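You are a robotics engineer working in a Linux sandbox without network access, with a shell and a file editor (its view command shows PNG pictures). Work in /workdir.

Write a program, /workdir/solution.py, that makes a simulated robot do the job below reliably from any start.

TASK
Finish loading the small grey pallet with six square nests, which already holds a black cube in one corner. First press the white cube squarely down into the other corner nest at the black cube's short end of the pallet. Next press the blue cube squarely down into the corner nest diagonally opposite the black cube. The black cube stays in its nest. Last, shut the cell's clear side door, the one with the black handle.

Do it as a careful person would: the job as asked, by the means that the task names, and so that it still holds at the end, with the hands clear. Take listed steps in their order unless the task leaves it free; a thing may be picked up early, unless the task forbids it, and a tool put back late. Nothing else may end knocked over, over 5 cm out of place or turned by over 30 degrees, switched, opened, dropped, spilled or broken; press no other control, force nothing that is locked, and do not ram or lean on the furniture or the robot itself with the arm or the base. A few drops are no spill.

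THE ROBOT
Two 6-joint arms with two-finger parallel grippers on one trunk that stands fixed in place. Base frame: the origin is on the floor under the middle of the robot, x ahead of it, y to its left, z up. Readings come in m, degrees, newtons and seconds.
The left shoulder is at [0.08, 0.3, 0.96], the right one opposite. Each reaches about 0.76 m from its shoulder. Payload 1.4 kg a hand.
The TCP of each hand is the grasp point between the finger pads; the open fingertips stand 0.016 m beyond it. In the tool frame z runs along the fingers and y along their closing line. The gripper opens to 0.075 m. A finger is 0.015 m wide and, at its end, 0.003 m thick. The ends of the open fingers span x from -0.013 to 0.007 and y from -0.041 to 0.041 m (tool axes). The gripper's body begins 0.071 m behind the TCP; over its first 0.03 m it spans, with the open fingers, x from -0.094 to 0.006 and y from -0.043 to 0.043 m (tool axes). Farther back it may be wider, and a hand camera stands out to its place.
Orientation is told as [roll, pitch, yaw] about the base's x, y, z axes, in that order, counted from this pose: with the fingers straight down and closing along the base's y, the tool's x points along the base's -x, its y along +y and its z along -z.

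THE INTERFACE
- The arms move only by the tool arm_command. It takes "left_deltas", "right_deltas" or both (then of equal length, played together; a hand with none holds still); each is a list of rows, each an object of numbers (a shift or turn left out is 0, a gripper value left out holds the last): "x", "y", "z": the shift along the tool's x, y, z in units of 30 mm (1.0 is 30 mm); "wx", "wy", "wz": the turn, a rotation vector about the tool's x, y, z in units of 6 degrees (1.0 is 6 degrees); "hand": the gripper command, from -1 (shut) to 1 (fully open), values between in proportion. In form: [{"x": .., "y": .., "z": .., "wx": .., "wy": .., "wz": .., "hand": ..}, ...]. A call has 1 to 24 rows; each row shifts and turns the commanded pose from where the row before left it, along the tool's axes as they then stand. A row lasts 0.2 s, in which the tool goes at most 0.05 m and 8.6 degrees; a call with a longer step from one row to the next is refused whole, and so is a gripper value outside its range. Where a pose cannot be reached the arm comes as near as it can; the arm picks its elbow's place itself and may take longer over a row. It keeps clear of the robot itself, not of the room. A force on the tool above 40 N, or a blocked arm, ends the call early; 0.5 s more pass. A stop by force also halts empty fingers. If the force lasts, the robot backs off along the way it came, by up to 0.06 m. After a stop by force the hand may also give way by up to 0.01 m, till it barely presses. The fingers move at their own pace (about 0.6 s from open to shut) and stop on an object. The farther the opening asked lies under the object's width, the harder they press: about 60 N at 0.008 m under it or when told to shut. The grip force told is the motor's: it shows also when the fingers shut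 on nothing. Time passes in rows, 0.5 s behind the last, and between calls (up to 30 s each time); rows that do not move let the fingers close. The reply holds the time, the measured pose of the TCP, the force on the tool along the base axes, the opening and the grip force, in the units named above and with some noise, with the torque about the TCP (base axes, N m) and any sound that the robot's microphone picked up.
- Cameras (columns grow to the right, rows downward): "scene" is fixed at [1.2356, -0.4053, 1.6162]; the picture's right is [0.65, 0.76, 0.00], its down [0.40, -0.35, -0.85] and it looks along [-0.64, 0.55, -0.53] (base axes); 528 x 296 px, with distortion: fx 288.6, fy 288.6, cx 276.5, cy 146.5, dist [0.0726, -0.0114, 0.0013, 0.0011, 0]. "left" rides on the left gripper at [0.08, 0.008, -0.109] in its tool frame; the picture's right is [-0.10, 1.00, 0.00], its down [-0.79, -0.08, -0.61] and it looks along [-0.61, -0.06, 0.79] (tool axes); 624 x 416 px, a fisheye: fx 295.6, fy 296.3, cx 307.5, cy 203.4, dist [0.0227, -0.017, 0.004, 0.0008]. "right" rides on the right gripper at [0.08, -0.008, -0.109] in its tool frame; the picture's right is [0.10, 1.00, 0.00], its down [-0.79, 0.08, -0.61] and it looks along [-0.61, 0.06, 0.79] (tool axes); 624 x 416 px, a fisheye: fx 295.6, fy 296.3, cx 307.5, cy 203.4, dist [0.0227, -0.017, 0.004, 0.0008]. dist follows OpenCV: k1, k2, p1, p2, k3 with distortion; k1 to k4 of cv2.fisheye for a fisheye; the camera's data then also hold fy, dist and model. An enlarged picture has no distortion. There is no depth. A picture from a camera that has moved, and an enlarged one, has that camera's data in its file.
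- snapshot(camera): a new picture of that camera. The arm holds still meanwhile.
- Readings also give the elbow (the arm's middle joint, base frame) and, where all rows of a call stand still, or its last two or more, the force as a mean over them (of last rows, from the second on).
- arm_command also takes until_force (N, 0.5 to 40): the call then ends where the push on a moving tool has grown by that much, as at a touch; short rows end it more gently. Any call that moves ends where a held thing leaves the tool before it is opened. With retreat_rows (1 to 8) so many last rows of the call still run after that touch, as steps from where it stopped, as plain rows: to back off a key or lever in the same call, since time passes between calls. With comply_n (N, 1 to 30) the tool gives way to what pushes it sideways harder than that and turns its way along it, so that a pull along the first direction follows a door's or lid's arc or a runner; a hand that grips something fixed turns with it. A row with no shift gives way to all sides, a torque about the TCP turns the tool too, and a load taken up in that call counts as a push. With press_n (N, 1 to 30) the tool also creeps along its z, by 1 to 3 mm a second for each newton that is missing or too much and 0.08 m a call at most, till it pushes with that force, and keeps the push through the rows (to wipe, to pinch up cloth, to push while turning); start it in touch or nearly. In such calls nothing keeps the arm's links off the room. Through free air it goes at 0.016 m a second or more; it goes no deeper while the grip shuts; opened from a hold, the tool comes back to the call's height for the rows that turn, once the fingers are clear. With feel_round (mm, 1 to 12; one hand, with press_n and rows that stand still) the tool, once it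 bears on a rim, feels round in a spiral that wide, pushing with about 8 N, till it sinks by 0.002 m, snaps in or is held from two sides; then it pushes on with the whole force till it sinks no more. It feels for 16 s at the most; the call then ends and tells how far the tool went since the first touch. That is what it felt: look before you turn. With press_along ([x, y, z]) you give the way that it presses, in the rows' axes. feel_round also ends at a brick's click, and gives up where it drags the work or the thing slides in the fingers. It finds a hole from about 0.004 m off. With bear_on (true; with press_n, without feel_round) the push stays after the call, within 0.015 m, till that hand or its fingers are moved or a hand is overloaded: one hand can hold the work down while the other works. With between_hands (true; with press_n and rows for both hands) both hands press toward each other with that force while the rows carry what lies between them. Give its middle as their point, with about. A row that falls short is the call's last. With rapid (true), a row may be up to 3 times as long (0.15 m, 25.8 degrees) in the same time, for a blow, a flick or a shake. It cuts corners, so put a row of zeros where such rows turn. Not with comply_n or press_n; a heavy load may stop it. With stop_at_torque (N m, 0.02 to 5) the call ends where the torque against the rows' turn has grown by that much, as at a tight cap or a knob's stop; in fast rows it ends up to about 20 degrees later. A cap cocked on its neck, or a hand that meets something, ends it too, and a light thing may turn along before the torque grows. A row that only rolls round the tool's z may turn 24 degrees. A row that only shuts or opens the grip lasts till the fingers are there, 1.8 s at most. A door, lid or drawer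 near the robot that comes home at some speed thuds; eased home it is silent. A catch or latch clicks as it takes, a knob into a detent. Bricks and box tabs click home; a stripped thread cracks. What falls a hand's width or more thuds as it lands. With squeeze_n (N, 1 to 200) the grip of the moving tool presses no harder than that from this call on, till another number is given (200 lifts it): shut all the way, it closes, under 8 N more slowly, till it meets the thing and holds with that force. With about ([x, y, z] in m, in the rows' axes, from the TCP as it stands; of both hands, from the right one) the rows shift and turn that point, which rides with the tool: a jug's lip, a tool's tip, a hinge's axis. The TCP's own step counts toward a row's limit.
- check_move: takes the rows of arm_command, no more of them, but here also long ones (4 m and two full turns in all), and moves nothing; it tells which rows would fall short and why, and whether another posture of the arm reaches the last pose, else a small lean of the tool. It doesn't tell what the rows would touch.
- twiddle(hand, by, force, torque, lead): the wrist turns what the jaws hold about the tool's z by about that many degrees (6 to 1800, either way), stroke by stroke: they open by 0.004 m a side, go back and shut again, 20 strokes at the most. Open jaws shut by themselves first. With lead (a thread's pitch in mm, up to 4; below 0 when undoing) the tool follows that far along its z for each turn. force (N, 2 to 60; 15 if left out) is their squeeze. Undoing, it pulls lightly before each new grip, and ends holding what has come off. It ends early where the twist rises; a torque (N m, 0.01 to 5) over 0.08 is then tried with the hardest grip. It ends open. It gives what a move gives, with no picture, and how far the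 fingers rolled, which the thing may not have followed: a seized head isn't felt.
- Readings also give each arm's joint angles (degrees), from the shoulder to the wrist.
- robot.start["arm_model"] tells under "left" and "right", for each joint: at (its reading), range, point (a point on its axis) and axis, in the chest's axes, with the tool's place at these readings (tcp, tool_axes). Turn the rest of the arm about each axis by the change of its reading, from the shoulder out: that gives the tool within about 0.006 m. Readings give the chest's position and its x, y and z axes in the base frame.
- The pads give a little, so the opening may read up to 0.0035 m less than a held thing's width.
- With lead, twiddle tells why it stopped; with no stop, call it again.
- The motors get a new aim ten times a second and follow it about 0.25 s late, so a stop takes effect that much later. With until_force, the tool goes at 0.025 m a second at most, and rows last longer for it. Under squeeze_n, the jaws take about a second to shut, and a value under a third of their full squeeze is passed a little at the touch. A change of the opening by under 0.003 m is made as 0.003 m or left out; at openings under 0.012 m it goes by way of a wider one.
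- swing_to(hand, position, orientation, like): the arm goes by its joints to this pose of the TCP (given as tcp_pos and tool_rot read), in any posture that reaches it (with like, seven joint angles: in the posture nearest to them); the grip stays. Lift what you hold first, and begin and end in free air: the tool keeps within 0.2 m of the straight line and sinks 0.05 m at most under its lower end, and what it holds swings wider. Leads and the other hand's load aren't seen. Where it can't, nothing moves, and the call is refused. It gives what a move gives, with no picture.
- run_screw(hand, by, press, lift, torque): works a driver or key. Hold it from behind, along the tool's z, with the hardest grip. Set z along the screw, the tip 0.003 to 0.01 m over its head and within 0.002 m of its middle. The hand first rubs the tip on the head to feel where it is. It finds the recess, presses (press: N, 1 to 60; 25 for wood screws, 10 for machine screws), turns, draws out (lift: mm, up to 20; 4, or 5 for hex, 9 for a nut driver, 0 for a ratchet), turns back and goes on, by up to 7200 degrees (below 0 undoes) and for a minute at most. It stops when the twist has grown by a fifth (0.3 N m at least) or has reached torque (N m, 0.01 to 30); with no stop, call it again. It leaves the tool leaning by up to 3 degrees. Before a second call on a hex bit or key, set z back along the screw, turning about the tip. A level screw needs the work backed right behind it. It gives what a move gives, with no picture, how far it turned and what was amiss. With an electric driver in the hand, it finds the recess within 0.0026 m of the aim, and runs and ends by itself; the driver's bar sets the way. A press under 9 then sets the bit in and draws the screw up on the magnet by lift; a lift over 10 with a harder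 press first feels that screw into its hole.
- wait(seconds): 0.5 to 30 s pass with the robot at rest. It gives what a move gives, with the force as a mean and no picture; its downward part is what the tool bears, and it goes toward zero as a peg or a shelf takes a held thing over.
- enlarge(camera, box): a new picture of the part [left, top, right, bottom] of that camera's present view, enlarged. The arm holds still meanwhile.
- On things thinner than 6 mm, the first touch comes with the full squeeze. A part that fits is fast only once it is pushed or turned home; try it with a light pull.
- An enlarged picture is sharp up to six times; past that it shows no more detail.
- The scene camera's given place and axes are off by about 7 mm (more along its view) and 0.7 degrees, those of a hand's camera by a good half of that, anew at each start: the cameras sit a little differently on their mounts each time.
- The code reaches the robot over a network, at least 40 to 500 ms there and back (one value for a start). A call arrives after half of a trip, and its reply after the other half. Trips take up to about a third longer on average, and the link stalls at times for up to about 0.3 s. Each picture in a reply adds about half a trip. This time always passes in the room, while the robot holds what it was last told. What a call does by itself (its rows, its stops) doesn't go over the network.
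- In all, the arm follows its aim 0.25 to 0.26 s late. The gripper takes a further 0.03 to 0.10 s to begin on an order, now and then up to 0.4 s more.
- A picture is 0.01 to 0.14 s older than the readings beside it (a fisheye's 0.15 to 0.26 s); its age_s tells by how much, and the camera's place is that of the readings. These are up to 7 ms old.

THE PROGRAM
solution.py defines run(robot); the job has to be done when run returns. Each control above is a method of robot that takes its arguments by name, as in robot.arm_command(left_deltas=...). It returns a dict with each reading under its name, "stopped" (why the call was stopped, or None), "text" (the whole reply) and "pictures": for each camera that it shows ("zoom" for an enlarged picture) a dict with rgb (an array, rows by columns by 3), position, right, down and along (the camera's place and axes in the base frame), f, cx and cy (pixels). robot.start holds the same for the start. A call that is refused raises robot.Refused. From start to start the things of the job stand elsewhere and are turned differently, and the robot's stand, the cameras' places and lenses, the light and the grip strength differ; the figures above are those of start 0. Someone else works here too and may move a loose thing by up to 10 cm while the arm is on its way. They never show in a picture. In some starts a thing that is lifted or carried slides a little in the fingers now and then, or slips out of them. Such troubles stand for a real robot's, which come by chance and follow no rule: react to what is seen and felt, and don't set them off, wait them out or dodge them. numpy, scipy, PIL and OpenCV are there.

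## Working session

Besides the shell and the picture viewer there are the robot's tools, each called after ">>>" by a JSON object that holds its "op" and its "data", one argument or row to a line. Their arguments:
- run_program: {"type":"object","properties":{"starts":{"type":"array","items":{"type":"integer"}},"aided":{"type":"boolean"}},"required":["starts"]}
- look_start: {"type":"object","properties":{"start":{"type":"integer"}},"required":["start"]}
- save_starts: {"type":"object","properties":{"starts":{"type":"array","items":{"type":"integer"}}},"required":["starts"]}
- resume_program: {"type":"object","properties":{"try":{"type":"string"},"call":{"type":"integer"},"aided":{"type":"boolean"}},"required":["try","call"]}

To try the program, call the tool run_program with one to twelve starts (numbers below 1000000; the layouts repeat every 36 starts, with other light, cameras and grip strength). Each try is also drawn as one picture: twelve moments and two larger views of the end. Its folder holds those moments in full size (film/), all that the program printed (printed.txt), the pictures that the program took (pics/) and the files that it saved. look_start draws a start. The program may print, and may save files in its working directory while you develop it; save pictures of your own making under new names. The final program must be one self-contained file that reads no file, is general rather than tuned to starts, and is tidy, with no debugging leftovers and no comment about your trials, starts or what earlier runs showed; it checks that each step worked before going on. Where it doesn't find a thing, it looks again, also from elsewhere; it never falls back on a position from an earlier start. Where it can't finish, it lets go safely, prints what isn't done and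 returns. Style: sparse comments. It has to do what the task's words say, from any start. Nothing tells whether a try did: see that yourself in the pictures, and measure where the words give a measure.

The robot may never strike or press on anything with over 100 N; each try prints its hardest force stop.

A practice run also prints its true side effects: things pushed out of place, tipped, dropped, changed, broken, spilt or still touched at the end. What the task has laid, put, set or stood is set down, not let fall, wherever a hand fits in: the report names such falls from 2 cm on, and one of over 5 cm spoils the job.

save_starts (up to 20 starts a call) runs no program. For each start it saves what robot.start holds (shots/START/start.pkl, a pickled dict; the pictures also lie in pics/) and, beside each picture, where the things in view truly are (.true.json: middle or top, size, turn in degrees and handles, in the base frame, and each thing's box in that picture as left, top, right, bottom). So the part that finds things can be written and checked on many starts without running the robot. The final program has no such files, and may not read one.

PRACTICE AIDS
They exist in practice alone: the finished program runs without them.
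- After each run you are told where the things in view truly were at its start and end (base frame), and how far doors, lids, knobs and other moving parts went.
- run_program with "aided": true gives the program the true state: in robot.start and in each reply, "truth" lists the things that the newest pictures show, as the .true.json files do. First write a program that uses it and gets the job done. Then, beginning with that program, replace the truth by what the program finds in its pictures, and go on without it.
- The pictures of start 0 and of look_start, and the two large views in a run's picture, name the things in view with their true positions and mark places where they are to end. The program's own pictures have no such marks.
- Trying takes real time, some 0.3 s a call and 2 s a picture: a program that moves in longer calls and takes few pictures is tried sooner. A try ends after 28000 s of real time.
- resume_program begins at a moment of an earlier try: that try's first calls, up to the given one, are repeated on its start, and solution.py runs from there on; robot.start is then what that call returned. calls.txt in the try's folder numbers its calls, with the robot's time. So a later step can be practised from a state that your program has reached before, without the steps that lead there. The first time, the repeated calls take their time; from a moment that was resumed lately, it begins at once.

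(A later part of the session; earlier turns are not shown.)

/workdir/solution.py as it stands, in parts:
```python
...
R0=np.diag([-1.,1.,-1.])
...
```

View /workdir/dev/v.png

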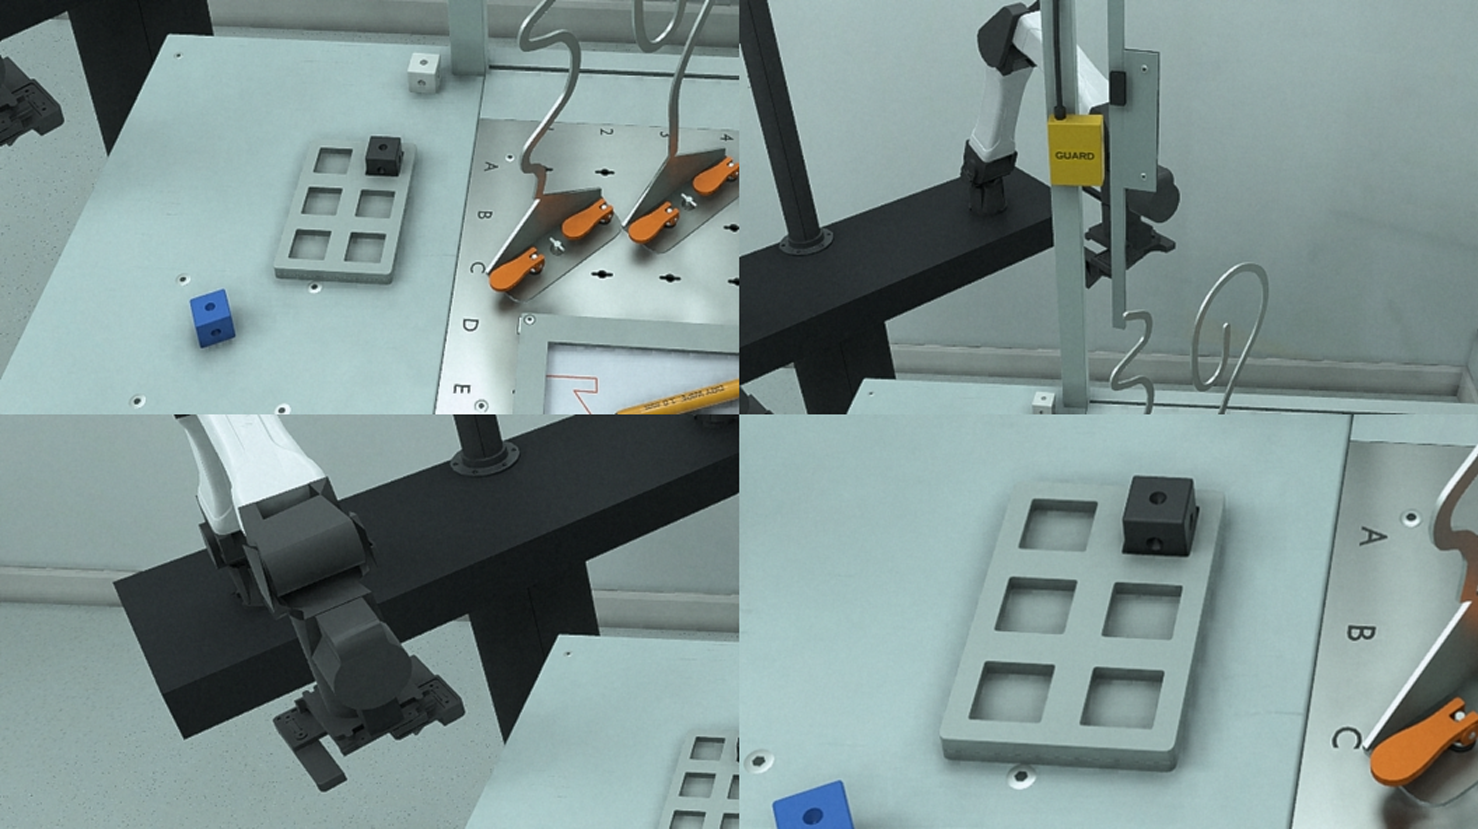

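```bash
cd /workdir; cat > dev/kin.py <<'E'
import numpy as np, pickle, json
from scipy.spatial.transform import Rotation as Rot
def unit(v): v=np.asarray(v,float); return v/np.linalg.norm(v)
def rot(axis,deg): return Rot.from_rotvec(unit(axis)*np.radians(deg)).as_matrix()
def fk(m,q,chest=np.array([0,0,.96])):
    R=np.eye(3); t=np.zeros(3); pts=[]
    for i in range(7):
        pts.append(R@np.array(m['point'][i])+t+chest)
        a=np.array(m['axis'][i])
        if np.linalg.norm(a)<.5: continue
        Ri=rot(a,q[i]-m['at'][i]); p=np.array(m['point'][i])
        t=R@(p-Ri@p)+t; R=R@Ri
    return R@np.array(m['tcp'])+t+chest, R@np.array(m['tool_axes']).T, pts
if __name__=='__main__':
    np.set_printoptions(precision=4,suppress=True)
    for s in (0,1,22):
      d=pickle.load(open(f'shots/{s}/start.pkl','rb'))
      for h in ('left','right'):
        m=d['arm_model'][h]
        p,R,pts=fk(m,[0,0,0,90,0,90,0]); print(h,m['at'],p,'\n',R,'\n',np.array(pts)[[0,1,3,4,5,6]])
E
python3 dev/kin.py
cat > dev/cam.py <<'E'
import numpy as np, json, cv2
def load(path):
    c=json.load(open(path+'.json')); c['rgb']=cv2.imread(path+'.png')[:,:,::-1].copy(); return c
def Rm(c): return np.array([c['right'],c['down'],c['along']],float)
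def ray(c,u,v):
    d=np.array([(u-c['cx'])/c['f'],(v-c['cy'])/c.get('fy',c['f']),1.]); return Rm(c).T@d
def onz(c,u,v,z):
    d=ray(c,u,v); p=np.array(c['position']); return p+d*(z-p[2])/d[2]
def uv(p): return np.array([(p[0]-p[1])/2**.5,(p[0]+p[1])/2**.5])
E
python3 - <<'E'
import sys; sys.path.insert(0,'/workdir/dev')
from cam import *
np.set_printoptions(precision=4,suppress=True)
c=load('/workdir/runs/004_start0/pics/001_zoom')
piv=uv([1.122,.62]); print(piv)
for n,(u,v,z) in dict(corner=(168,35,.88),front=(0,385,.88),left=(448,41,.88),postA=(453,74,.88),postB=(484,75,.88),seam=(436,410,.88),white=(424,60,.905),blue=(210,305,.905),black=(384,146,.91),screw=(315,288,.88),screw2=(183,279,.88),screw3=(178,55,.88),wavybase=(487,272,.88)).items():
    p=onz(c,u/1.4,v/1.4,z); print(n,p,uv(p)-piv)
print(uv([.581,.041])-piv,uv([.684,-.222])-piv,uv([.644,-.046])-piv)
E
```

```text
left [0.32, 26.53, 0.0, 92.64, 61.48, 90.32, -0.24] [0.5653 0.3001 1.2399] 
 [[-0.0001  0.0001  1.    ]
 [ 0.      1.     -0.0001]
 [-1.      0.     -0.0002]] 
 [[0.06   0.3    0.9191]
 [0.08   0.3    0.96  ]
 [0.08   0.3    1.224 ]
 [0.325  0.3    1.2839]
 [0.399  0.3    1.3234]
 [0.4344 0.3    1.2839]]
right [0.02, 26.83, 0.0, 93.31, 60.0, 90.45, -0.17] [ 0.5654 -0.3     1.2399] 
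 [[-0.0001 -0.0001  1.    ]
 [-0.      1.      0.0001]
 [-1.     -0.     -0.0002]] 
 [[ 0.06   -0.3     0.9191]
 [ 0.08   -0.3     0.96  ]
 [ 0.08   -0.3     1.224 ]
 [ 0.3251 -0.2999  1.284 ]
 [ 0.3991 -0.3     1.3235]
 [ 0.4344 -0.3     1.2839]]
left [0.17, 26.68, 0.0, 93.14, 59.66, 89.54, -0.35] [0.5653 0.3    1.24  ] 
 [[ 0.0001  0.0001  1.    ]
 [ 0.0001  1.     -0.0001]
 [-1.      0.      0.    ]] 
 [[0.06   0.3    0.9191]
 [0.08   0.3    0.96  ]
 [0.08   0.3    1.224 ]
 [0.325  0.2999 1.284 ]
 [0.3989 0.3    1.3235]
 [0.4343 0.3    1.284 ]]
right [0.33, 26.87, 0.0, 93.38, 60.47, 90.39, -0.26] [ 0.5653 -0.3     1.24  ] 
 [[-0.      0.0001  1.    ]
 [ 0.      1.     -0.0001]
 [-1.      0.      0.    ]] 
 [[ 0.06   -0.3     0.9191]
 [ 0.08   -0.3     0.96  ]
 [ 0.08   -0.3     1.224 ]
 [ 0.325  -0.3     1.284 ]
 [ 0.399  -0.3     1.3235]
 [ 0.4343 -0.3     1.284 ]]
left [-0.3, 8.03, 0.0, 118.35, 53.85, 89.7, -0.43] [0.5653 0.2999 1.24  ] 
 [[ 0.0001 -0.      1.    ]
 [-0.      1.      0.    ]
 [-1.      0.      0.0001]] 
 [[0.06   0.3    0.9191]
 [0.08   0.3    0.96  ]
 [0.08   0.3    1.224 ]
 [0.325  0.3    1.284 ]
 [0.399  0.3    1.3235]
 [0.4343 0.3    1.284 ]]
right [0.19, 26.76, 0.0, 93.3, 59.72, 90.15, -0.25] [ 0.5653 -0.3     1.24  ] 
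 [[-0.      0.0002  1.    ]
 [-0.      1.     -0.0001]
 [-1.     -0.     -0.    ]] 
 [[ 0.06   -0.3     0.9191]
 [ 0.08   -0.3     0.96  ]
 [ 0.08   -0.2999  1.224 ]
 [ 0.325  -0.2999  1.284 ]
 [ 0.399  -0.3     1.3235]
 [ 0.4343 -0.3001  1.284 ]]
[0.355  1.2318]
corner [ 0.3643 -0.0862  0.88  ] [-0.0365 -1.0351]
front [ 0.6214 -0.34    0.88  ] [ 0.3248 -1.0328]
left [0.5397 0.1044 0.88  ] [-0.0472 -0.7763]
postA [0.5777 0.0805 0.88  ] [-0.0034 -0.7663]
postB [0.5967 0.1005 0.88  ] [-0.0041 -0.7388]
seam [ 0.8276 -0.1289  0.88  ] [ 0.3214 -0.7377]
white [0.5695 0.0559 0.905 ] [ 0.0082 -0.7895]
blue [ 0.6758 -0.2086  0.905 ] [ 0.2704 -0.9014]
black [ 0.635  -0.0324  0.91  ] [ 0.1169 -0.8056]
screw [ 0.6927 -0.1366  0.88  ] [ 0.2315 -0.8385]
screw2 [ 0.6228 -0.2056  0.88  ] [ 0.2308 -0.9368]
screw3 [ 0.3956 -0.0922  0.88  ] [-0.01   -1.0173]
wavybase [ 0.7634 -0.0328  0.88  ] [ 0.208  -0.7151]
[ 0.0269 -0.792 ] [ 0.2857 -0.9051] [ 0.1329 -0.8089]
```

```bash
cd /workdir; cat > dev/feas.py <<'E'
import sys; sys.path.insert(0,'/workdir/dev')
from kin import *
L1=.264; L2=np.hypot(.245,.06); PH=np.degrees(np.arctan2(.06,.245))
def ik(h,p,R):
    base=np.array([.06,.3 if h=='left' else -.3,.96])
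    W=p-R@np.array([.0441,0,.1663])-base
    az=np.arctan2(W[1],W[0]); r=np.array([np.cos(az),np.sin(az),0]); n=np.array([-r[1],r[0],0]); up=np.array([0,0,1.])
    z=R[:,2]; zp=unit(z-n*(z@n))
    J=W-.074*zp
    a=J@r-.02; b=J[2]; d=np.hypot(a,b)
    c=(d*d-L1*L1-L2*L2)/(2*L1*L2)
    if c>1: return None,d
    e=np.arccos(c)
    q2=np.degrees(np.arctan2(a,b)-np.arctan2(L2*np.sin(e),L1+L2*np.cos(e)))
    q4=np.degrees(e)+PH
    q5=np.degrees(np.arctan2(zp@r,zp[2]))-q2-q4
    q6=np.degrees(np.arcsin(z@n))
    x0=np.cross(n,zp)
    q7=np.degrees(np.arctan2(np.cross(x0,R[:,0])@z,x0@R[:,0]))
    return np.array([np.degrees(az),q2,q4,q5,q6,q7]),d
def tool(az,pitch):
    return rot([0,0,1],az)@rot([0,1,0],-pitch)@np.diag([-1.,1,-1])
def layout(s):
    th={}
    for c in ('scene','right','left'):
        for t in json.load(open(f'/workdir/shots/{s}/pics/000_{c}.true.json'))['things']:
            th.setdefault((t['name'],tuple(t.get('centre',t.get('top')))),t)
    T=list(th.values())
    door=[t for t in T if 'door' in t['name']][0]; pal=[t for t in T if t['name']=='cube pallet'][0]
    cubes=sorted([t for t in T if t['name']=='cube' and t['centre'][2]<.894],key=lambda t:-t['centre'][1])
    n1=[t for t in T if 'left nest' in t['name']][0]; n2=[t for t in T if 'right nest' in t['name']][0]
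    return dict(door=door,pal=pal,white=cubes[0],blue=cubes[1],n1=n1,n2=n2)
def minpitch(h,c,az,dmax=.510,ext=0.004):
    for p in range(0,80):
        R=tool(az,p); q,d=ik(h,np.array(c)-R[:,2]*ext,R)
        if q is not None and d<dmax and abs(q[3])<86 and abs(q[4])<80 and abs(q[5])<115: return p
    return 99
if __name__=='__main__':
  print(ik('right',np.array([.3965,-.3014,.8841]),tool(0,0)))
  for s in range(36):
    L=layout(s); out=f'{s:2d} '
    for name,c,yaw in (('W',L['white']['centre'][:2]+[.897],L['white']['yaw']),('n1',L['n1']['top'][:2]+[.902],45),('B',L['blue']['centre'][:2]+[.897],L['blue']['yaw']),('n2',L['n2']['top'][:2]+[.902],45)):
        out+=f'| {name} '
        for h in ('right','left'):
            o=sorted((minpitch(h,c,a),int(a)) for a in [((yaw+90*k+180)%360-180) for k in range(4)])[:2]
            out+=h[0]+':'+','.join(f'{p}@{a}' for p,a in o if p<70).ljust(14 if name!='B' or h=='right' else 5)
    print(out)
E
python3 dev/feas.py
```

```text
(array([-0.21075599, 26.71554939, 93.49260882, 59.79184179,  0.        ,
       -0.21075599]), np.float64(0.3963099506763334))
 0 | W r:39@42         l:31@-48        | n1 r:36@45         l:51@-45        | B r:43@-18        l:     | n2 r:47@45         l:              
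 1 | W r:37@-8         l:67@-8         | n1 r:36@45,43@-45  l:              | B r:69@-48        l:     | n2 r:55@45,57@-45  l:              
 2 | W r:0@103,3@-77   l:68@-77        | n1 r:15@-45,15@45  l:              | B r:50@-10        l:     | n2 r:32@-45,37@45  l:              
 3 | W r:33@-12,33@78  l:27@-12,66@-102| n1 r:31@45,62@-45  l:50@-45        | B r:50@-17        l:     | n2 r:42@45,65@-45  l:              
 4 | W r:26@23         l:36@-67,51@23  | n1 r:33@45,68@-45  l:50@-45        | B r:42@6          l:     | n2 r:44@45,68@-45  l:              
 5 | W r:36@69,40@-21  l:35@-21        | n1 r:28@45,50@-45  l:52@-45        | B r:43@-5         l:     | n2 r:40@45,58@-45  l:              
 6 | W r:18@62,25@-28  l:22@-28        | n1 r:23@45,48@-45  l:41@-45        | B r:47@22         l:     | n2 r:33@45,53@-45  l:62@-45        
 7 | W r:28@32         l:28@-58,47@32  | n1 r:25@45,45@-45  l:49@-45        | B r:54@-10        l:     | n2 r:37@45,54@-45  l:              
 8 | W r:67@62         l:43@-28        | n1 r:36@45         l:47@-45        | B r:56@13         l:     | n2 r:46@45         l:              
 9 | W r:44@-2         l:51@-2         | n1 r:41@45         l:64@-45        | B r:63@-33        l:     | n2 r:55@45         l:              
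10 | W r:42@44         l:39@-46        | n1 r:23@45,48@-45  l:41@-45        | B r:57@-33        l:     | n2 r:33@45,54@-45  l:62@-45        
11 | W r:42@-6,48@84   l:26@-6,56@-96  | n1 r:33@45,68@-45  l:50@-45        | B r:58@-35        l:     | n2 r:44@45,69@-45  l:              
12 | W r:33@54         l:29@-36        | n1 r:34@45         l:50@-45        | B r:54@25         l:     | n2 r:45@45         l:              
13 | W r:23@43         l:28@-47        | n1 r:23@45,48@-45  l:41@-45        | B r:46@8          l:     | n2 r:33@45,54@-45  l:62@-45        
14 | W r:37@20         l:38@-70,41@20  | n1 r:34@45         l:42@-45        | B r:64@48         l:     | n2 r:43@45         l:63@-45        
15 | W r:22@3,32@93    l:31@3,36@-87   | n1 r:23@45,47@-45  l:40@-45        | B r:42@-25,63@65  l:     | n2 r:33@45,53@-45  l:61@-45        
16 | W r:              l:17@-8         | n1 r:38@45         l:24@-45,57@45  | B r:49@9          l:     | n2 r:43@45         l:42@-45        
17 | W r:0@117,5@-63   l:58@-63        | n1 r:29@-45,29@45  l:              | B r:55@-50        l:     | n2 r:45@-45,52@45  l:              
18 | W r:21@40         l:26@-50        | n1 r:33@45,69@-45  l:50@-45        | B r:43@-6         l:     | n2 r:44@45,69@-45  l:              
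19 | W r:49@27         l:48@-63,58@27  | n1 r:41@45         l:60@-45        | B r:69@-34        l:     | n2 r:54@45         l:              
20 | W r:32@34         l:33@-56,61@34  | n1 r:24@45,48@-45  l:41@-45        | B r:44@15         l:     | n2 r:33@45,54@-45  l:62@-45        
21 | W r:25@5,38@95    l:26@5,30@-85   | n1 r:24@45,48@-45  l:43@-45        | B r:43@24         l:     | n2 r:34@45,54@-45  l:64@-45        
22 | W r:40@52         l:17@-38,40@52  | n1 r:42@45         l:43@-45        | B r:60@-18        l:     | n2 r:51@45         l:64@-45        
23 | W r:34@52         l:19@-38        | n1 r:30@45         l:33@-45        | B r:53@36         l:     | n2 r:37@45         l:51@-45        
24 | W r:42@12         l:21@12,26@-78  | n1 r:38@45         l:41@-45        | B r:52@-12        l:     | n2 r:46@45         l:62@-45        
25 | W r:38@42         l:41@-48        | n1 r:50@45         l:67@-45        | B r:59@5          l:     | n2 r:65@45         l:              
26 | W r:53@62,54@-28  l:66@-28        | n1 r:49@45,61@-45  l:              | B r:57@2          l:     | n2 r:              l:              
27 | W r:37@3          l:45@3,63@-87   | n1 r:42@45         l:64@-45        | B r:54@27         l:     | n2 r:57@45         l:              
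28 | W r:50@8          l:40@8,58@-82   | n1 r:23@45,47@-45  l:40@-45        | B r:44@-30,51@60  l:     | n2 r:33@45,53@-45  l:61@-45        
29 | W r:38@60,57@-30  l:37@-30        | n1 r:28@45,50@-45  l:52@-45        | B r:62@-36        l:     | n2 r:40@45,58@-45  l:              
30 | W r:17@10         l:68@-80        | n1 r:29@45,30@-45  l:              | B r:41@-23        l:     | n2 r:46@-45,52@45  l:              
31 | W r:43@47         l:29@-43        | n1 r:39@45         l:42@-45        | B r:55@40         l:     | n2 r:48@45         l:63@-45        
32 | W r:16@11,28@101  l:30@-79,32@11  | n1 r:27@45,50@-45  l:49@-45        | B r:50@38,67@-52  l:     | n2 r:38@45,57@-45  l:              
33 | W r:33@9,62@99    l:28@9,33@-81   | n1 r:35@45         l:51@-45        | B r:56@-22        l:     | n2 r:46@45         l:              
34 | W r:52@31         l:36@-59,42@31  | n1 r:30@45         l:31@-45        | B r:53@13         l:     | n2 r:37@45         l:50@-45        
35 | W r:40@3,64@93    l:31@3,48@-87   | n1 r:24@45,48@-45  l:42@-45        | B r:38@18         l:     | n2 r:34@45,54@-45  l:63@-45        
```

```bash
cd /workdir; cat > dev/lib0.py <<'E'
import numpy as np, cv2, pickle
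from scipy.spatial.transform import Rotation as Rot
np.set_printoptions(precision=4,suppress=True,linewidth=200)
UP=np.array([0.,0,1]); R0=np.diag([-1.,1,-1])
def unit(v): v=np.asarray(v,float); return v/np.linalg.norm(v)
def rot(axis,deg): return Rot.from_rotvec(unit(axis)*np.radians(deg)).as_matrix()
def rvec(R): return Rot.from_matrix(R).as_rotvec()
def tool(az,pitch,roll=0): return rot(UP,az)@rot([0,1,0],-pitch)@R0@rot(UP,roll)
class Arm:
    def __init__(s,robot,side): s.robot=robot; s.side=side; s.r=robot.start
    def pose(s):
        return np.array(s.r[s.side+'_tcp_pos']), Rot.from_euler('xyz',s.r[s.side+'_tool_rot'],degrees=True).as_matrix()@R0
    def show(s,tag):
        r=s.r;h=s.side
        print(tag,r['time_s'],r[h+'_tcp_pos'],r[h+'_tool_rot'],'F',r[h+'_wrist_force'],'q',r[h+'_joint angles'],'w',r[h+'_gripper_width'],r[h+'_finger_force'],r['stopped'])
    def send(s,rows,**kw):
        for i in range(0,len(rows),24):
            s.r=s.robot.arm_command(**{s.side+'_deltas':rows[i:i+24]},**kw)
            if s.r['stopped']: break
        return s.r
    def line(s,p,R=None,step=.025,turn=5,**kw):
        p0,Ra=s.pose(); R=Ra if R is None else R; p=np.array(p,float)
        w=rvec(Ra.T@R); n=int(max(1,np.ceil(np.linalg.norm(p-p0)/step),np.ceil(np.degrees(np.linalg.norm(w))/turn)))
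        rows=[]
        for i in range(n):
            Ri=Ra@Rot.from_rotvec(w*i/n).as_matrix()
            d=Ri.T@(p-p0)/n/.03; t=np.degrees(w)/n/6
            rows.append(dict(zip(('x','y','z','wx','wy','wz'),map(float,[*d,*t]))))
        return s.send(rows,**kw)
    def grip(s,w,**kw):
        return s.send([{'hand':float(np.clip(w/.075*2-1,-1,1))}],**kw)
    def snap(s):
        return s.robot.snapshot(camera=s.side)['pictures'][s.side]
def truth(r,name): return [t for t in r['truth'] if t['name']==name]
E
cat dev/lib0.py - > solution.py <<'E'
def run(robot):
    A=Arm(robot,'right'); B=Arm(robot,'left')
    A.line([.40,-.3,1.0],tool(0,20)); A.show('a')
    A.line([.58,-.2,1.02],tool(12,25)); A.show('b'); A.snap()
    A.line([.62,-.15,.98],tool(25,35)); A.show('c'); A.snap()
    A.line([.72,-.165,.99],tool(12,65)); A.show('d'); A.snap()
    robot.enlarge(camera='scene',box=[130,170,260,270])
    A.line([.72,-.165,.95]); A.show('e')
    for i in range(12):
        p,R=A.pose()
        A.line(p-[0,0,.004],R); A.show('down')
        if A.r['right_wrist_force'][2]>12: break
    A.snap(); robot.enlarge(camera='right',box=[250,130,560,330])
    robot.enlarge(camera='scene',box=[160,210,250,270])
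    p,R=A.pose()
    A.line(p+[0,0,.06],R); A.show('up')
    A.line([.45,-.15,1.1],tool(20,60)); A.show('f')
    B.line([.35,.25,1.0],tool(-30,30)); B.line([.38,.1,1.15],tool(-75,55)); B.show('left'); B.snap()
    robot.enlarge(camera='left',box=[200,60,420,280])
E
```

```text
(no output)
```

>>> {"op": "run_program", "data": {
  "starts": [0]
}}

```text
start 0: the program ran to its end; ended at 33 s after 30 calls; force stops 0; side effects: none; picture: runs/005_start0/film.png
truly, at the start (base frame, m): cube middle [0.581, 0.041, 0.892], turned -48.0 degrees; pallet front left nest top [0.614, -0.076, 0.885], turned -45.0 degrees; cube middle [0.684, -0.222, 0.892], turned -18.0 degrees; pallet front right nest top [0.674, -0.135, 0.885], turned -45.0 degrees; clear guard door middle [0.797, 0.41, 1.258], turned to 12.0 degrees (shut 0.0, open 95.0); cube pallet middle [0.659, -0.091, 0.886], turned -45.0 degrees; cube middle [0.644, -0.046, 0.897], turned -45.0 degrees; pen drawer middle [0.698, -0.177, 0.64], slid to 0.0 (shut 0.0, open 0.4); sticky notes middle [0.735, -0.24, 0.614], turned -40.0 degrees
truly, at the end (base frame, m): cube middle [0.581, 0.041, 0.892], turned -48.0 degrees; pallet front left nest top [0.614, -0.076, 0.885], turned -45.0 degrees; cube middle [0.684, -0.222, 0.892], turned -18.0 degrees; pallet front right nest top [0.674, -0.135, 0.885], turned -45.0 degrees; clear guard door middle [0.797, 0.41, 1.258], turned to 12.0 degrees (shut 0.0, open 95.0); cube middle [0.644, -0.046, 0.897], turned -45.0 degrees; cube pallet middle [0.659, -0.091, 0.886], turned -45.0 degrees; wavy contour stand middle [0.794, 0.011, 1.019], turned -90.0 degrees; wavy front clamp lever middle [0.795, -0.031, 0.894], turned to -0.0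 degrees (shut 0.0, open 90.0)
truly, parts that move: clear guard door turns from 0 (shut) to 95 (open) degrees: 12 at the start, 12 to 12 on the way, 12 at the end; pen drawer slides from 0 (shut) to 400 (open) mm: 0 at the start, 0 to 0 on the way, 0 at the end; wavy front clamp lever turns from 0 (shut) to 90 (open) degrees: -0 at the start, -0 to -0 on the way, -0 at the end; wavy rear clamp lever turns from 0 (shut) to 90 (open) degrees: -0 at the start, -0 to -0 on the way, -0 at the end; spiral front clamp lever turns from 0 (shut) to 90 (open) degrees: -0 at the start, -0 to -0 on the way, -0 at the end; spiral rear clamp lever turns from 0 (shut) to 90 (open) degrees: -0 at the start, -0 to -0 on the way, -0 at the end
0.2, -0.2] q [9.7, 52.7, 0.0, 15.5, 85.4, 90.0, -0.3] w 0.0749 0.0 None
c 6.0 [0.6087, -0.1574, 0.9868] [0.1, -33.8, 23.4] F [-0.5, -0.4, 1.6] q [13.6, 59.9, 0.0, 15.9, 70.8, 84.5, -8.2] w 0.0749 0.1 None
d 8.5 [0.7196, -0.1605, 0.9921] [-0.4, -65.5, 13.1] F [0.9, 0.9, 2.6] q [11.8, 49.8, 0.0, 53.6, 11.1, 89.2, -0.6] w 0.0749 0.1 None
e 10.2 [0.7192, -0.1637, 0.943] [-0.4, -64.6, 12.9] F [1.5, 0.7, 2.1] q [11.5, 51.3, 0.0, 61.5, 2.7, 89.1, -0.6] w 0.0749 0.0 None
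down 11.2 [0.7192, -0.1643, 0.9404] [-0.4, -64.6, 12.8] F [0.7, 1.2, 0.4] q [11.4, 51.3, 0.0, 62.0, 2.1, 89.1, -0.6] w 0.0749 0.0 None
down 12.1 [0.72, -0.1642, 0.9366] [-0.4, -64.6, 12.8] F [1.4, 0.5, 2.5] q [11.4, 51.7, 0.0, 62.1, 1.6, 89.1, -0.6] w 0.0749 0.1 None
down 13.0 [0.7202, -0.1647, 0.9317] [-0.4, -64.6, 12.8] F [2.2, 1.1, 2.7] q [11.4, 52.0, 0.0, 62.7, 0.7, 89.1, -0.6] w 0.0749 0.0 None
down 13.9 [0.7206, -0.165, 0.9289] [-0.4, -64.6, 12.7] F [0.3, -0.2, 1.6] q [11.4, 52.3, 0.0, 62.9, 0.2, 89.1, -0.6] w 0.0749 0.0 None
down 14.8 [0.7196, -0.1649, 0.9228] [-0.4, -64.4, 12.7] F [0.6, 0.9, 3.1] q [11.4, 52.5, 0.0, 63.8, -0.7, 89.1, -0.6] w 0.0749 0.0 None
down 15.7 [0.7202, -0.1647, 0.9206] [-0.4, -64.7, 12.7] F [1.9, -0.1, 3.0] q [11.4, 52.6, 0.0, 64.3, -1.5, 89.2, -0.6] w 0.0749 0.0 None
down 16.6 [0.7196, -0.1656, 0.9172] [-0.4, -64.6, 12.7] F [-7.5, -1.2, 3.1] q [11.3, 52.7, 0.0, 64.9, -2.1, 89.1, -0.6] w 0.0749 0.0 None
down 17.6 [0.7196, -0.1654, 0.9177] [-0.4, -64.7, 12.7] F [5.6, 1.7, 5.5] q [11.4, 52.6, 0.0, 65.0, -2.3, 89.1, -0.6] w 0.0749 0.1 None
down 18.5 [0.7196, -0.1653, 0.9173] [-0.4, -64.7, 12.7] F [-0.5, 0.4, 5.3] q [11.4, 52.7, 0.0, 64.9, -2.3, 89.1, -0.6] w 0.0749 0.0 None
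down 19.4 [0.7196, -0.1655, 0.917] [-0.4, -64.7, 12.7] F [1.2, 0.1, 8.2] q [11.3, 52.7, 0.0, 65.0, -2.3, 89.1, -0.6] w 0.0749 0.1 None
down 20.3 [0.7196, -0.1654, 0.917] [-0.4, -64.7, 12.7] F [1.9, 0.4, 10.1] q [11.4, 52.7, 0.0, 65.0, -2.4, 89.1, -0.6] w 0.0749 0.3 None
down 21.2 [0.7195, -0.1655, 0.9175] [-0.4, -64.9, 12.7] F [2.7, 0.4, 10.9] q [11.4, 52.5, 0.0, 65.4, -2.8, 89.2, -0.6] w 0.0749 0.0 None
up 23.5 [0.7197, -0.1653, 0.935] [-0.3, -63.0, 12.7] F [5.0, 1.2, -2.2] q [11.4, 52.6, 0.0, 59.7, 4.8, 89.2, -0.6] w 0.0749 0.1 None
f 27.0 [0.4509, -0.1533, 1.1084] [0.3, -61.2, 19.7] F [4.9, 3.4, 3.3] q [20.8, -8.9, 0.0, 103.1, 24.6, 90.7, 0.6] w 0.0749 0.1 None
left 32.6 [0.3777, 0.1009, 1.1507] [0.2, -55.1, -74.9] F [-5.4, 0.5, -5.7] q [17.7, 2.8, 0.0, 73.5, 65.7, 46.6, -41.4] w 0.0749 0.0 None
```

```bash
cd /workdir; head -3 runs/005_start0/printed.txt; ls runs/005_start0/pics; cat > dev/tile.py <<'E'
import cv2,numpy as np,sys
def tile(files,cols=3,w=624,h=416,out='/workdir/dev/v.png'):
    ims=[]
    for f in files:
        im=cv2.imread(f) if isinstance(f,str) else f
        s=min(w/im.shape[1],h/im.shape[0]); im=cv2.resize(im,None,fx=s,fy=s,interpolation=cv2.INTER_AREA if s<1 else cv2.INTER_CUBIC)
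        c=np.zeros((h,w,3),np.uint8); c[:im.shape[0],:im.shape[1]]=im[:h,:w]
        if isinstance(f,str): cv2.putText(c,f.split('/')[-1][:-4],(5,15),0,.5,(0,0,255),1)
        ims.append(c)
    while len(ims)%cols: ims.append(np.zeros((h,w,3),np.uint8))
    cv2.imwrite(out,np.vstack([np.hstack(ims[i:i+cols]) for i in range(0,len(ims),cols)]))
if __name__=='__main__':
    tile(sys.argv[4:],int(sys.argv[1]),int(sys.argv[2]),int(sys.argv[3]))
E
python3 dev/tile.py 3 624 416 $(ls runs/005_start0/pics/*.png | grep -v 000_)
```

```text
a 1.7 [0.4009, -0.3002, 0.9945] [-0.1, -19.2, 0.1] F [2.8, 0.1, -0.3] q [0.0, 6.9, 0.0, 93.7, 60.2, 90.1, -0.1] w 0.0749 0.1 None
b 4.0 [0.5555, -0.2154, 1.032] [-0.1, -26.4, 10.1] F [-3.5, -0.2, -0.2] q [9.7, 52.7, 0.0, 15.5, 85.4, 90.0, -0.3] w 0.0749 0.0 None
c 6.0 [0.6087, -0.1574, 0.9868] [0.1, -33.8, 23.4] F [-0.5, -0.4, 1.6] q [13.6, 59.9, 0.0, 15.9, 70.8, 84.5, -8.2] w 0.0749 0.1 None
000_left.json
000_left.png
000_right.json
000_right.png
000_scene.json
000_scene.png
003_right.json
003_right.png
006_right.json
006_right.png
008_right.json
008_right.png
009_zoom.json
009_zoom.png
025_right.json
025_right.png
026_zoom.json
026_zoom.png
028_zoom.json
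028_zoom.png
035_left.json
035_left.png
036_zoom.json
036_zoom.png
```

View /workdir/dev/v.png

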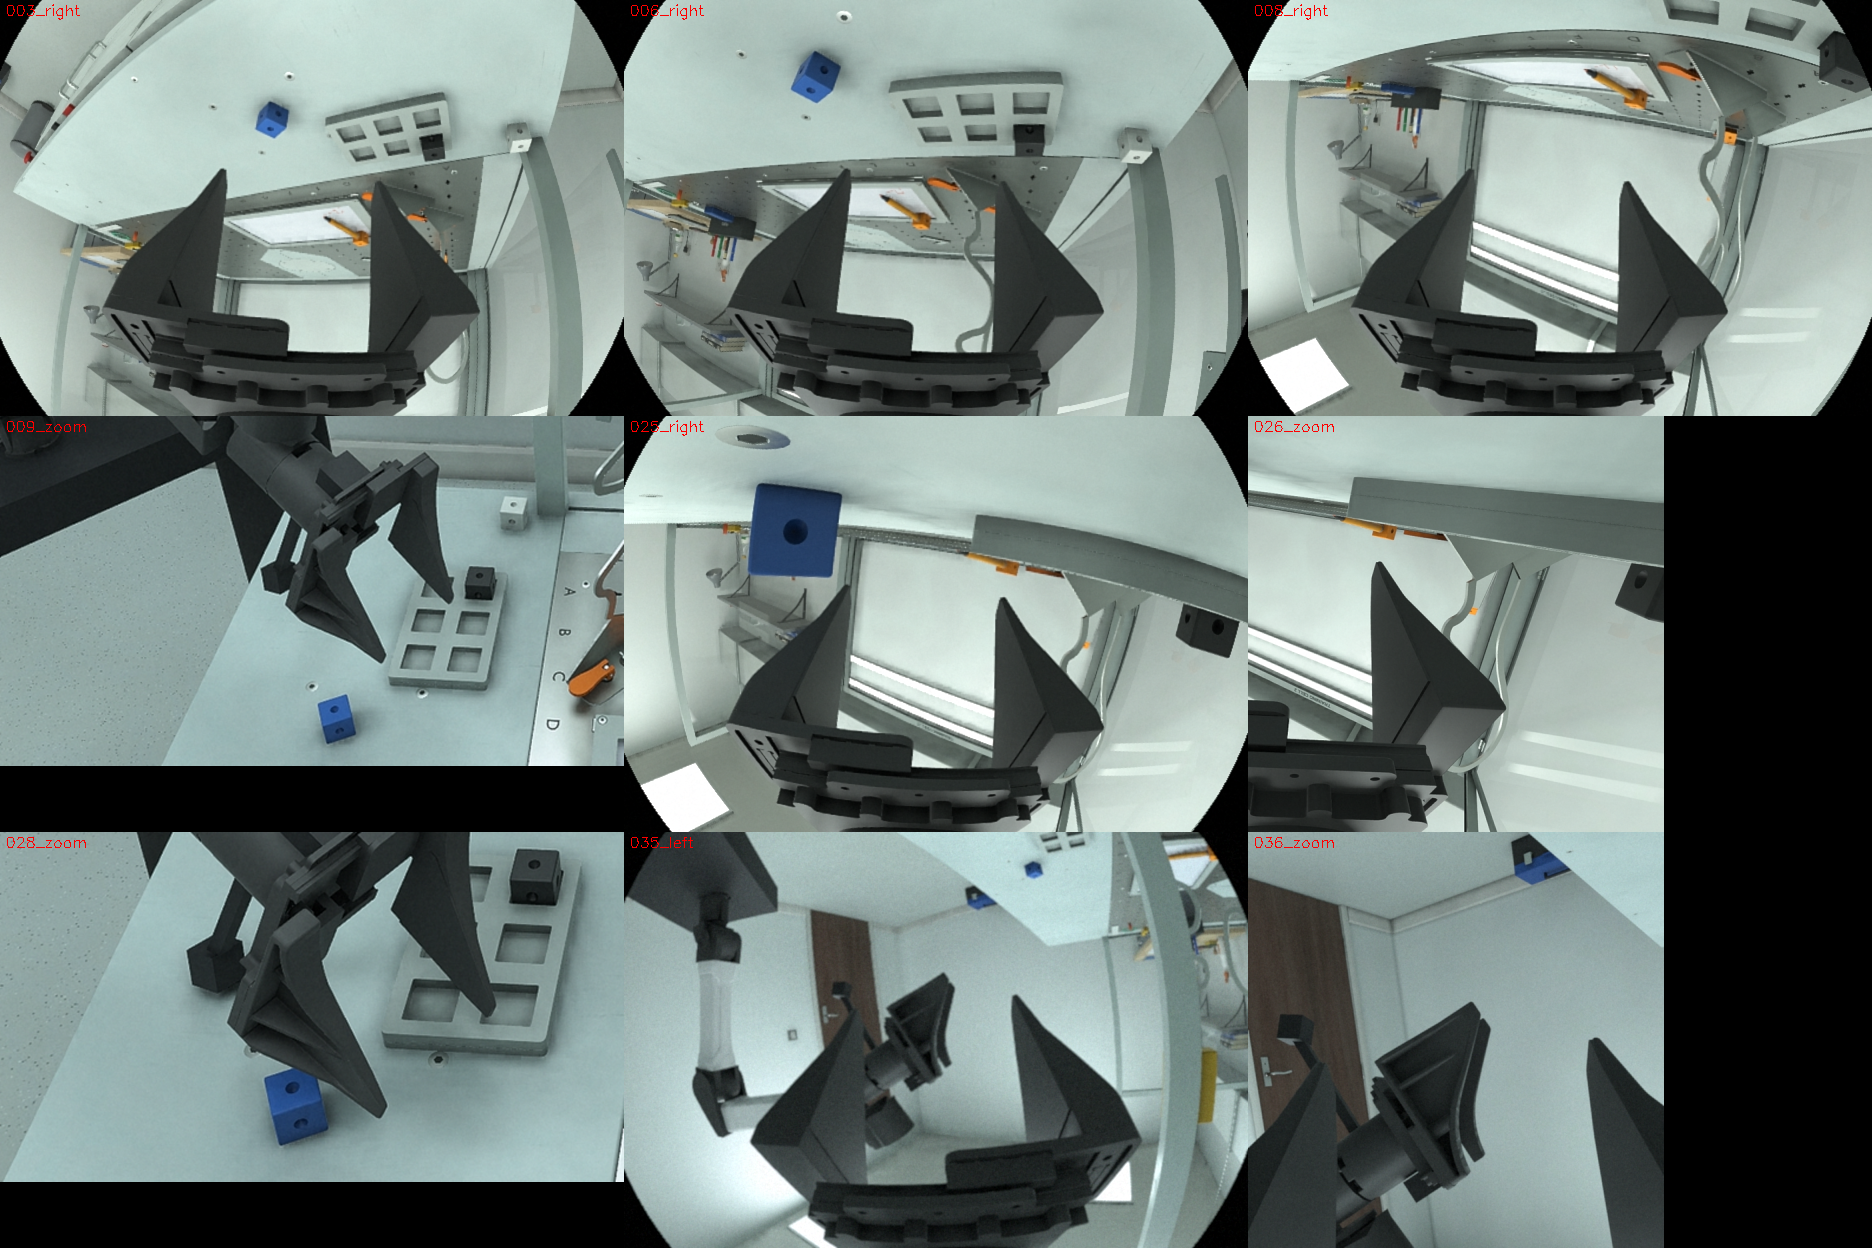

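```bash
cd /workdir; cat > dev/lib1.py <<'E'
import numpy as np, cv2, pickle
from scipy.spatial.transform import Rotation as Rot
np.set_printoptions(precision=4,suppress=True,linewidth=200)
UP=np.array([0.,0,1]); R0=np.diag([-1.,1,-1])
def unit(v): v=np.asarray(v,float); return v/np.linalg.norm(v)
def rot(axis,deg): return Rot.from_rotvec(unit(axis)*np.radians(deg)).as_matrix()
def rvec(R): return Rot.from_matrix(R).as_rotvec()
def tool(az,pitch,roll=0): return rot(UP,az)@rot([0,1,0],-pitch)@R0@rot(UP,roll)
L1=.264; L2=np.hypot(.245,.06); PH=np.degrees(np.arctan2(.06,.245)); L3=.074; TIP=np.array([.0441,0,.1663])
class Arm:
    def __init__(s,robot,side):
        s.robot=robot; s.side=side; s.r=robot.start; s.base=np.array([.06,.3 if side=='left' else -.3,.96]); s.cmd=s.pose()
    def ik(s,p,R):
        W=p-R@TIP-s.base
        az=np.arctan2(W[1],W[0]); r=np.array([np.cos(az),np.sin(az),0]); n=np.array([-r[1],r[0],0])
        z=R[:,2]; zp=unit(z-n*(z@n)); J=W-L3*zp
        a=J@r-.02; b=J[2]; d=np.hypot(a,b)
        e=np.arccos(np.clip((d*d-L1*L1-L2*L2)/(2*L1*L2),-1,1))
        q2=np.degrees(np.arctan2(a,b)-np.arctan2(L2*np.sin(e),L1+L2*np.cos(e))); q4=np.degrees(e)+PH
        q5=np.degrees(np.arctan2(zp@r,zp[2]))-q2-q4
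        x0=np.cross(n,zp)
        return np.array([np.degrees(az),q2,q4,q5,np.degrees(np.arcsin(z@n)),np.degrees(np.arctan2(np.cross(x0,R[:,0])@z,x0@R[:,0]))]),d
    def fk(s,q):
        A=rot(UP,q[0]); Y=[0,1,0]
        W=np.array([.02,0,0])+rot(Y,q[1])@UP*L1+rot(Y,q[1]+q[2]-PH)@UP*L2+rot(Y,q[1]+q[2]+q[3])@UP*L3
        R=A@rot(Y,q[1]+q[2]+q[3])@rot([1,0,0],-q[4])@rot(UP,q[5])
        return s.base+A@W+R@TIP,R
    def pose(s):
        return np.array(s.r[s.side+'_tcp_pos']), Rot.from_euler('xyz',s.r[s.side+'_tool_rot'],degrees=True).as_matrix()@R0
    def q(s): return s.ik(*s.pose())[0]
    def qc(s): return s.ik(*s.cmd)[0]
    def show(s,tag):
        r=s.r;h=s.side
        print(tag,r['time_s'],r[h+'_tcp_pos'],r[h+'_tool_rot'],'F',r[h+'_wrist_force'],'q',s.q().round(2),'off',(s.qc()-s.q()).round(2),'w',r[h+'_gripper_width'],r[h+'_finger_force'],r['stopped'] or '')
    def path(s,poses,hand=None,**kw):
        rows=[]
        for p,R in poses:
            d=s.cmd[1].T@(p-s.cmd[0])/.03; t=np.degrees(rvec(s.cmd[1].T@R))/6
            rows.append(dict(zip(('x','y','z','wx','wy','wz'),map(float,[*d,*t])))); s.cmd=(p,R)
            if hand is not None: rows[-1]['hand']=float(np.clip(hand/.075*2-1,-1,1))
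        for i in range(0,len(rows),24):
            s.r=s.robot.arm_command(**{s.side+'_deltas':rows[i:i+24]},**kw)
            if s.r['stopped']: s.cmd=s.pose(); break
        return s.r
    def moveq(s,q,step=.025,turn=5,**kw):
        q0=s.qc(); p,R=s.fk(q)
        n=int(max(1,np.ceil(np.linalg.norm(p-s.cmd[0])/step),np.ceil(np.abs(q-q0).max()/turn),np.ceil(np.degrees(np.linalg.norm(rvec(s.cmd[1].T@R)))/turn)))
        return s.path([s.fk(q0+(q-q0)*(i+1)/n) for i in range(n)],**kw)
    def move(s,p,R,**kw):
        q,d=s.ik(np.array(p,float),R); assert d<.516,d
        return s.moveq(q,**kw)
    def grip(s,w,**kw): return s.path([s.cmd],hand=w,**kw)
    def snap(s): return s.robot.snapshot(camera=s.side)['pictures'][s.side]
def truth(r,name): return [t for t in r['truth'] if t['name']==name]
E
python3 - <<'E'
exec(open('/workdir/dev/lib1.py').read())
class R: start=pickle.load(open('/workdir/shots/0/start.pkl','rb'))
for h in ('left','right'):
    A=Arm(R,h); print(A.q(),A.r[h+'_joint angles']); p,Rr=A.fk(A.q()); print(p-A.pose()[0],rvec(Rr.T@A.pose()[1]))
    q=np.array([20,50,40,30,25,-30.]); print(A.ik(*A.fk(q)))
E
cat dev/lib1.py - > solution.py <<'E'
def run(robot):
    A=Arm(robot,'right')
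    A.move([.40,-.3,1.0],tool(0,20)); A.show('a')
    A.move([.52,-.22,1.04],tool(20,30)); A.show('b'); A.snap()
    robot.enlarge(camera='right',box=[300,20,500,220])
    A.move([.66,-.15,.99],tool(45,52)); A.show('c')
    A.move([.67,-.139,.93],tool(45,50)); A.show('d'); A.snap()
    robot.enlarge(camera='right',box=[240,40,440,240])
    robot.enlarge(camera='right',box=[270,100,374,204])
    log=[]
    q0=A.qc()
    for j,st in ((0,.1),(1,.35),(2,.4),(3,.3),(4,.3),(5,.3)):
        for sg in [-1]*4+[1]*8+[-1]*8+[1]*4:
            q=A.qc(); q[j]+=sg*st
            A.moveq(q); log.append((j,A.qc(),A.q(),A.r['right_joint angles'],A.r['right_wrist_force'],A.pose()[0]))
    pickle.dump(log,open('log.pkl','wb'))
E
```

```text
[  -0.2942   26.6087   92.5554 -298.4657    0.3037    0.3058] [0.3, 26.5, 0.0, 92.6, 61.5, 90.3, -0.2]
[0. 0. 0.] [0. 0. 0.]
(array([ 20.,  50.,  40.,  30.,  25., -30.]), np.float64(0.5027723347965165))
[  -0.0125   26.9011   93.2535 -299.9561   -0.4007   -0.2125] [0.0, 26.8, 0.0, 93.3, 60.0, 90.4, -0.2]
[ 0.  0. -0.] [-0.  0. -0.]
(array([ 20.,  50.,  40.,  30.,  25., -30.]), np.float64(0.5027723347965165))
```

>>> {"op": "run_program", "data": {
  "starts": [0]
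}}

```text
start 0: the program ran to its end; ended at 147 s after 158 calls; force stops 1, the hardest at 54 N; side effects: none; picture: runs/006_start0/film.png
truly, at the start (base frame, m): cube middle [0.581, 0.041, 0.892], turned -48.0 degrees; pallet front left nest top [0.614, -0.076, 0.885], turned -45.0 degrees; cube middle [0.684, -0.222, 0.892], turned -18.0 degrees; pallet front right nest top [0.674, -0.135, 0.885], turned -45.0 degrees; clear guard door middle [0.797, 0.41, 1.258], turned to 12.0 degrees (shut 0.0, open 95.0); cube pallet middle [0.659, -0.091, 0.886], turned -45.0 degrees; cube middle [0.644, -0.046, 0.897], turned -45.0 degrees; pen drawer middle [0.698, -0.177, 0.64], slid to 0.0 (shut 0.0, open 0.4); sticky notes middle [0.735, -0.24, 0.614], turned -40.0 degrees
truly, at the end (base frame, m): cube middle [0.581, 0.041, 0.892], turned -48.0 degrees; pallet front left nest top [0.614, -0.076, 0.885], turned -45.0 degrees; cube middle [0.684, -0.222, 0.892], turned -18.0 degrees; pallet front right nest top [0.674, -0.135, 0.885], turned -45.0 degrees; clear guard door middle [0.797, 0.41, 1.258], turned to 12.0 degrees (shut 0.0, open 95.0); cube pallet middle [0.659, -0.091, 0.886], turned -45.0 degrees; cube middle [0.644, -0.046, 0.897], turned -45.0 degrees; pen drawer middle [0.698, -0.177, 0.64], slid to 0.0 (shut 0.0, open 0.4)
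truly, parts that move: clear guard door turns from 0 (shut) to 95 (open) degrees: 12 at the start, 12 to 12 on the way, 12 at the end; pen drawer slides from 0 (shut) to 400 (open) mm: 0 at the start, 0 to 0 on the way, 0 at the end; wavy front clamp lever turns from 0 (shut) to 90 (open) degrees: -0 at the start, -0 to -0 on the way, -0 at the end
a 4.7 [0.2868, -0.3014, 0.9353] [-0.5, 27.1, 0.3] F [2.7, -1.1, -0.5] q [   0.11   25.35   94.4  -272.65   -0.59   -0.17] off [ -0.11 -19.33  -0.83 333.06   0.59   0.17] w 0.0749 0.1 
b 7.0 [0.3937, -0.2226, 0.882] [14.3, 14.8, 17.7] F [-5.4, -1.4, 0.5] q [   8.51   44.53   70.85 -278.53   11.79   -9.08] off [  0.28 -15.87 -13.97 343.46  -6.21  -0.66] w 0.0749 0.0 
c 9.7 [0.3945, -0.2102, 0.8702] [20.8, 12.3, 16.6] F [-2.1, 0.2, 1.0] q [   7.38   44.21   74.54 -283.24   18.58   -9.51] off [0. 0. 0. 0. 0. 0.] w 0.0749 0.0 stopped in row 7 (right hand): the force on the tool passed its limit at 54 N (the readings are from after the stop); the commanded pose is now the measured one
d 13.1 [0.3555, -0.2136, 0.8888] [25.3, 22.7, 19.5] F [2.9, 0.3, -0.8] q [   7.24   45.17   74.68 -272.49   20.09  -12.04] off [  2.32  13.33 -35.31 310.45   6.28 -12.54] w 0.0749 0.0
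```

```bash
cd /workdir; sed -i 's/q5=np.degrees(np.arctan2(zp@r,zp\[2\]))-q2-q4/q5=(np.degrees(np.arctan2(zp@r,zp[2]))-q2-q4+180)%360-180/' dev/lib1.py solution.py dev/feas.py
python3 - <<'E'
exec(open('/workdir/solution.py').read())
class R: start=pickle.load(open('/workdir/shots/0/start.pkl','rb'))
A=Arm(R,'right'); print(A.q())
for p,t in (([.40,-.3,1.0],tool(0,20)),([.52,-.22,1.04],tool(20,30)),([.66,-.15,.99],tool(45,52)),([.67,-.139,.93],tool(45,50))): print(A.ik(np.array(p),t))
E
```

```text
[-0.0125 26.9011 93.2535 60.0439 -0.4007 -0.2125]
(array([ 0.    ,  6.0187, 93.5711, 60.4103,  0.    ,  0.    ]), np.float64(0.39608347687622814))
(array([ 8.7935, 28.6672, 56.8845, 64.9236,  5.5764, -9.736 ]), np.float64(0.48013368098016995))
(array([  8.2703,  54.8417,  33.5697,  45.8581,  28.1162, -24.6739]), np.float64(0.5085499155732152))
(array([  9.5624,  58.5056,  39.3728,  37.9652,  26.3699, -24.5813]), np.float64(0.5034058063104213))
```

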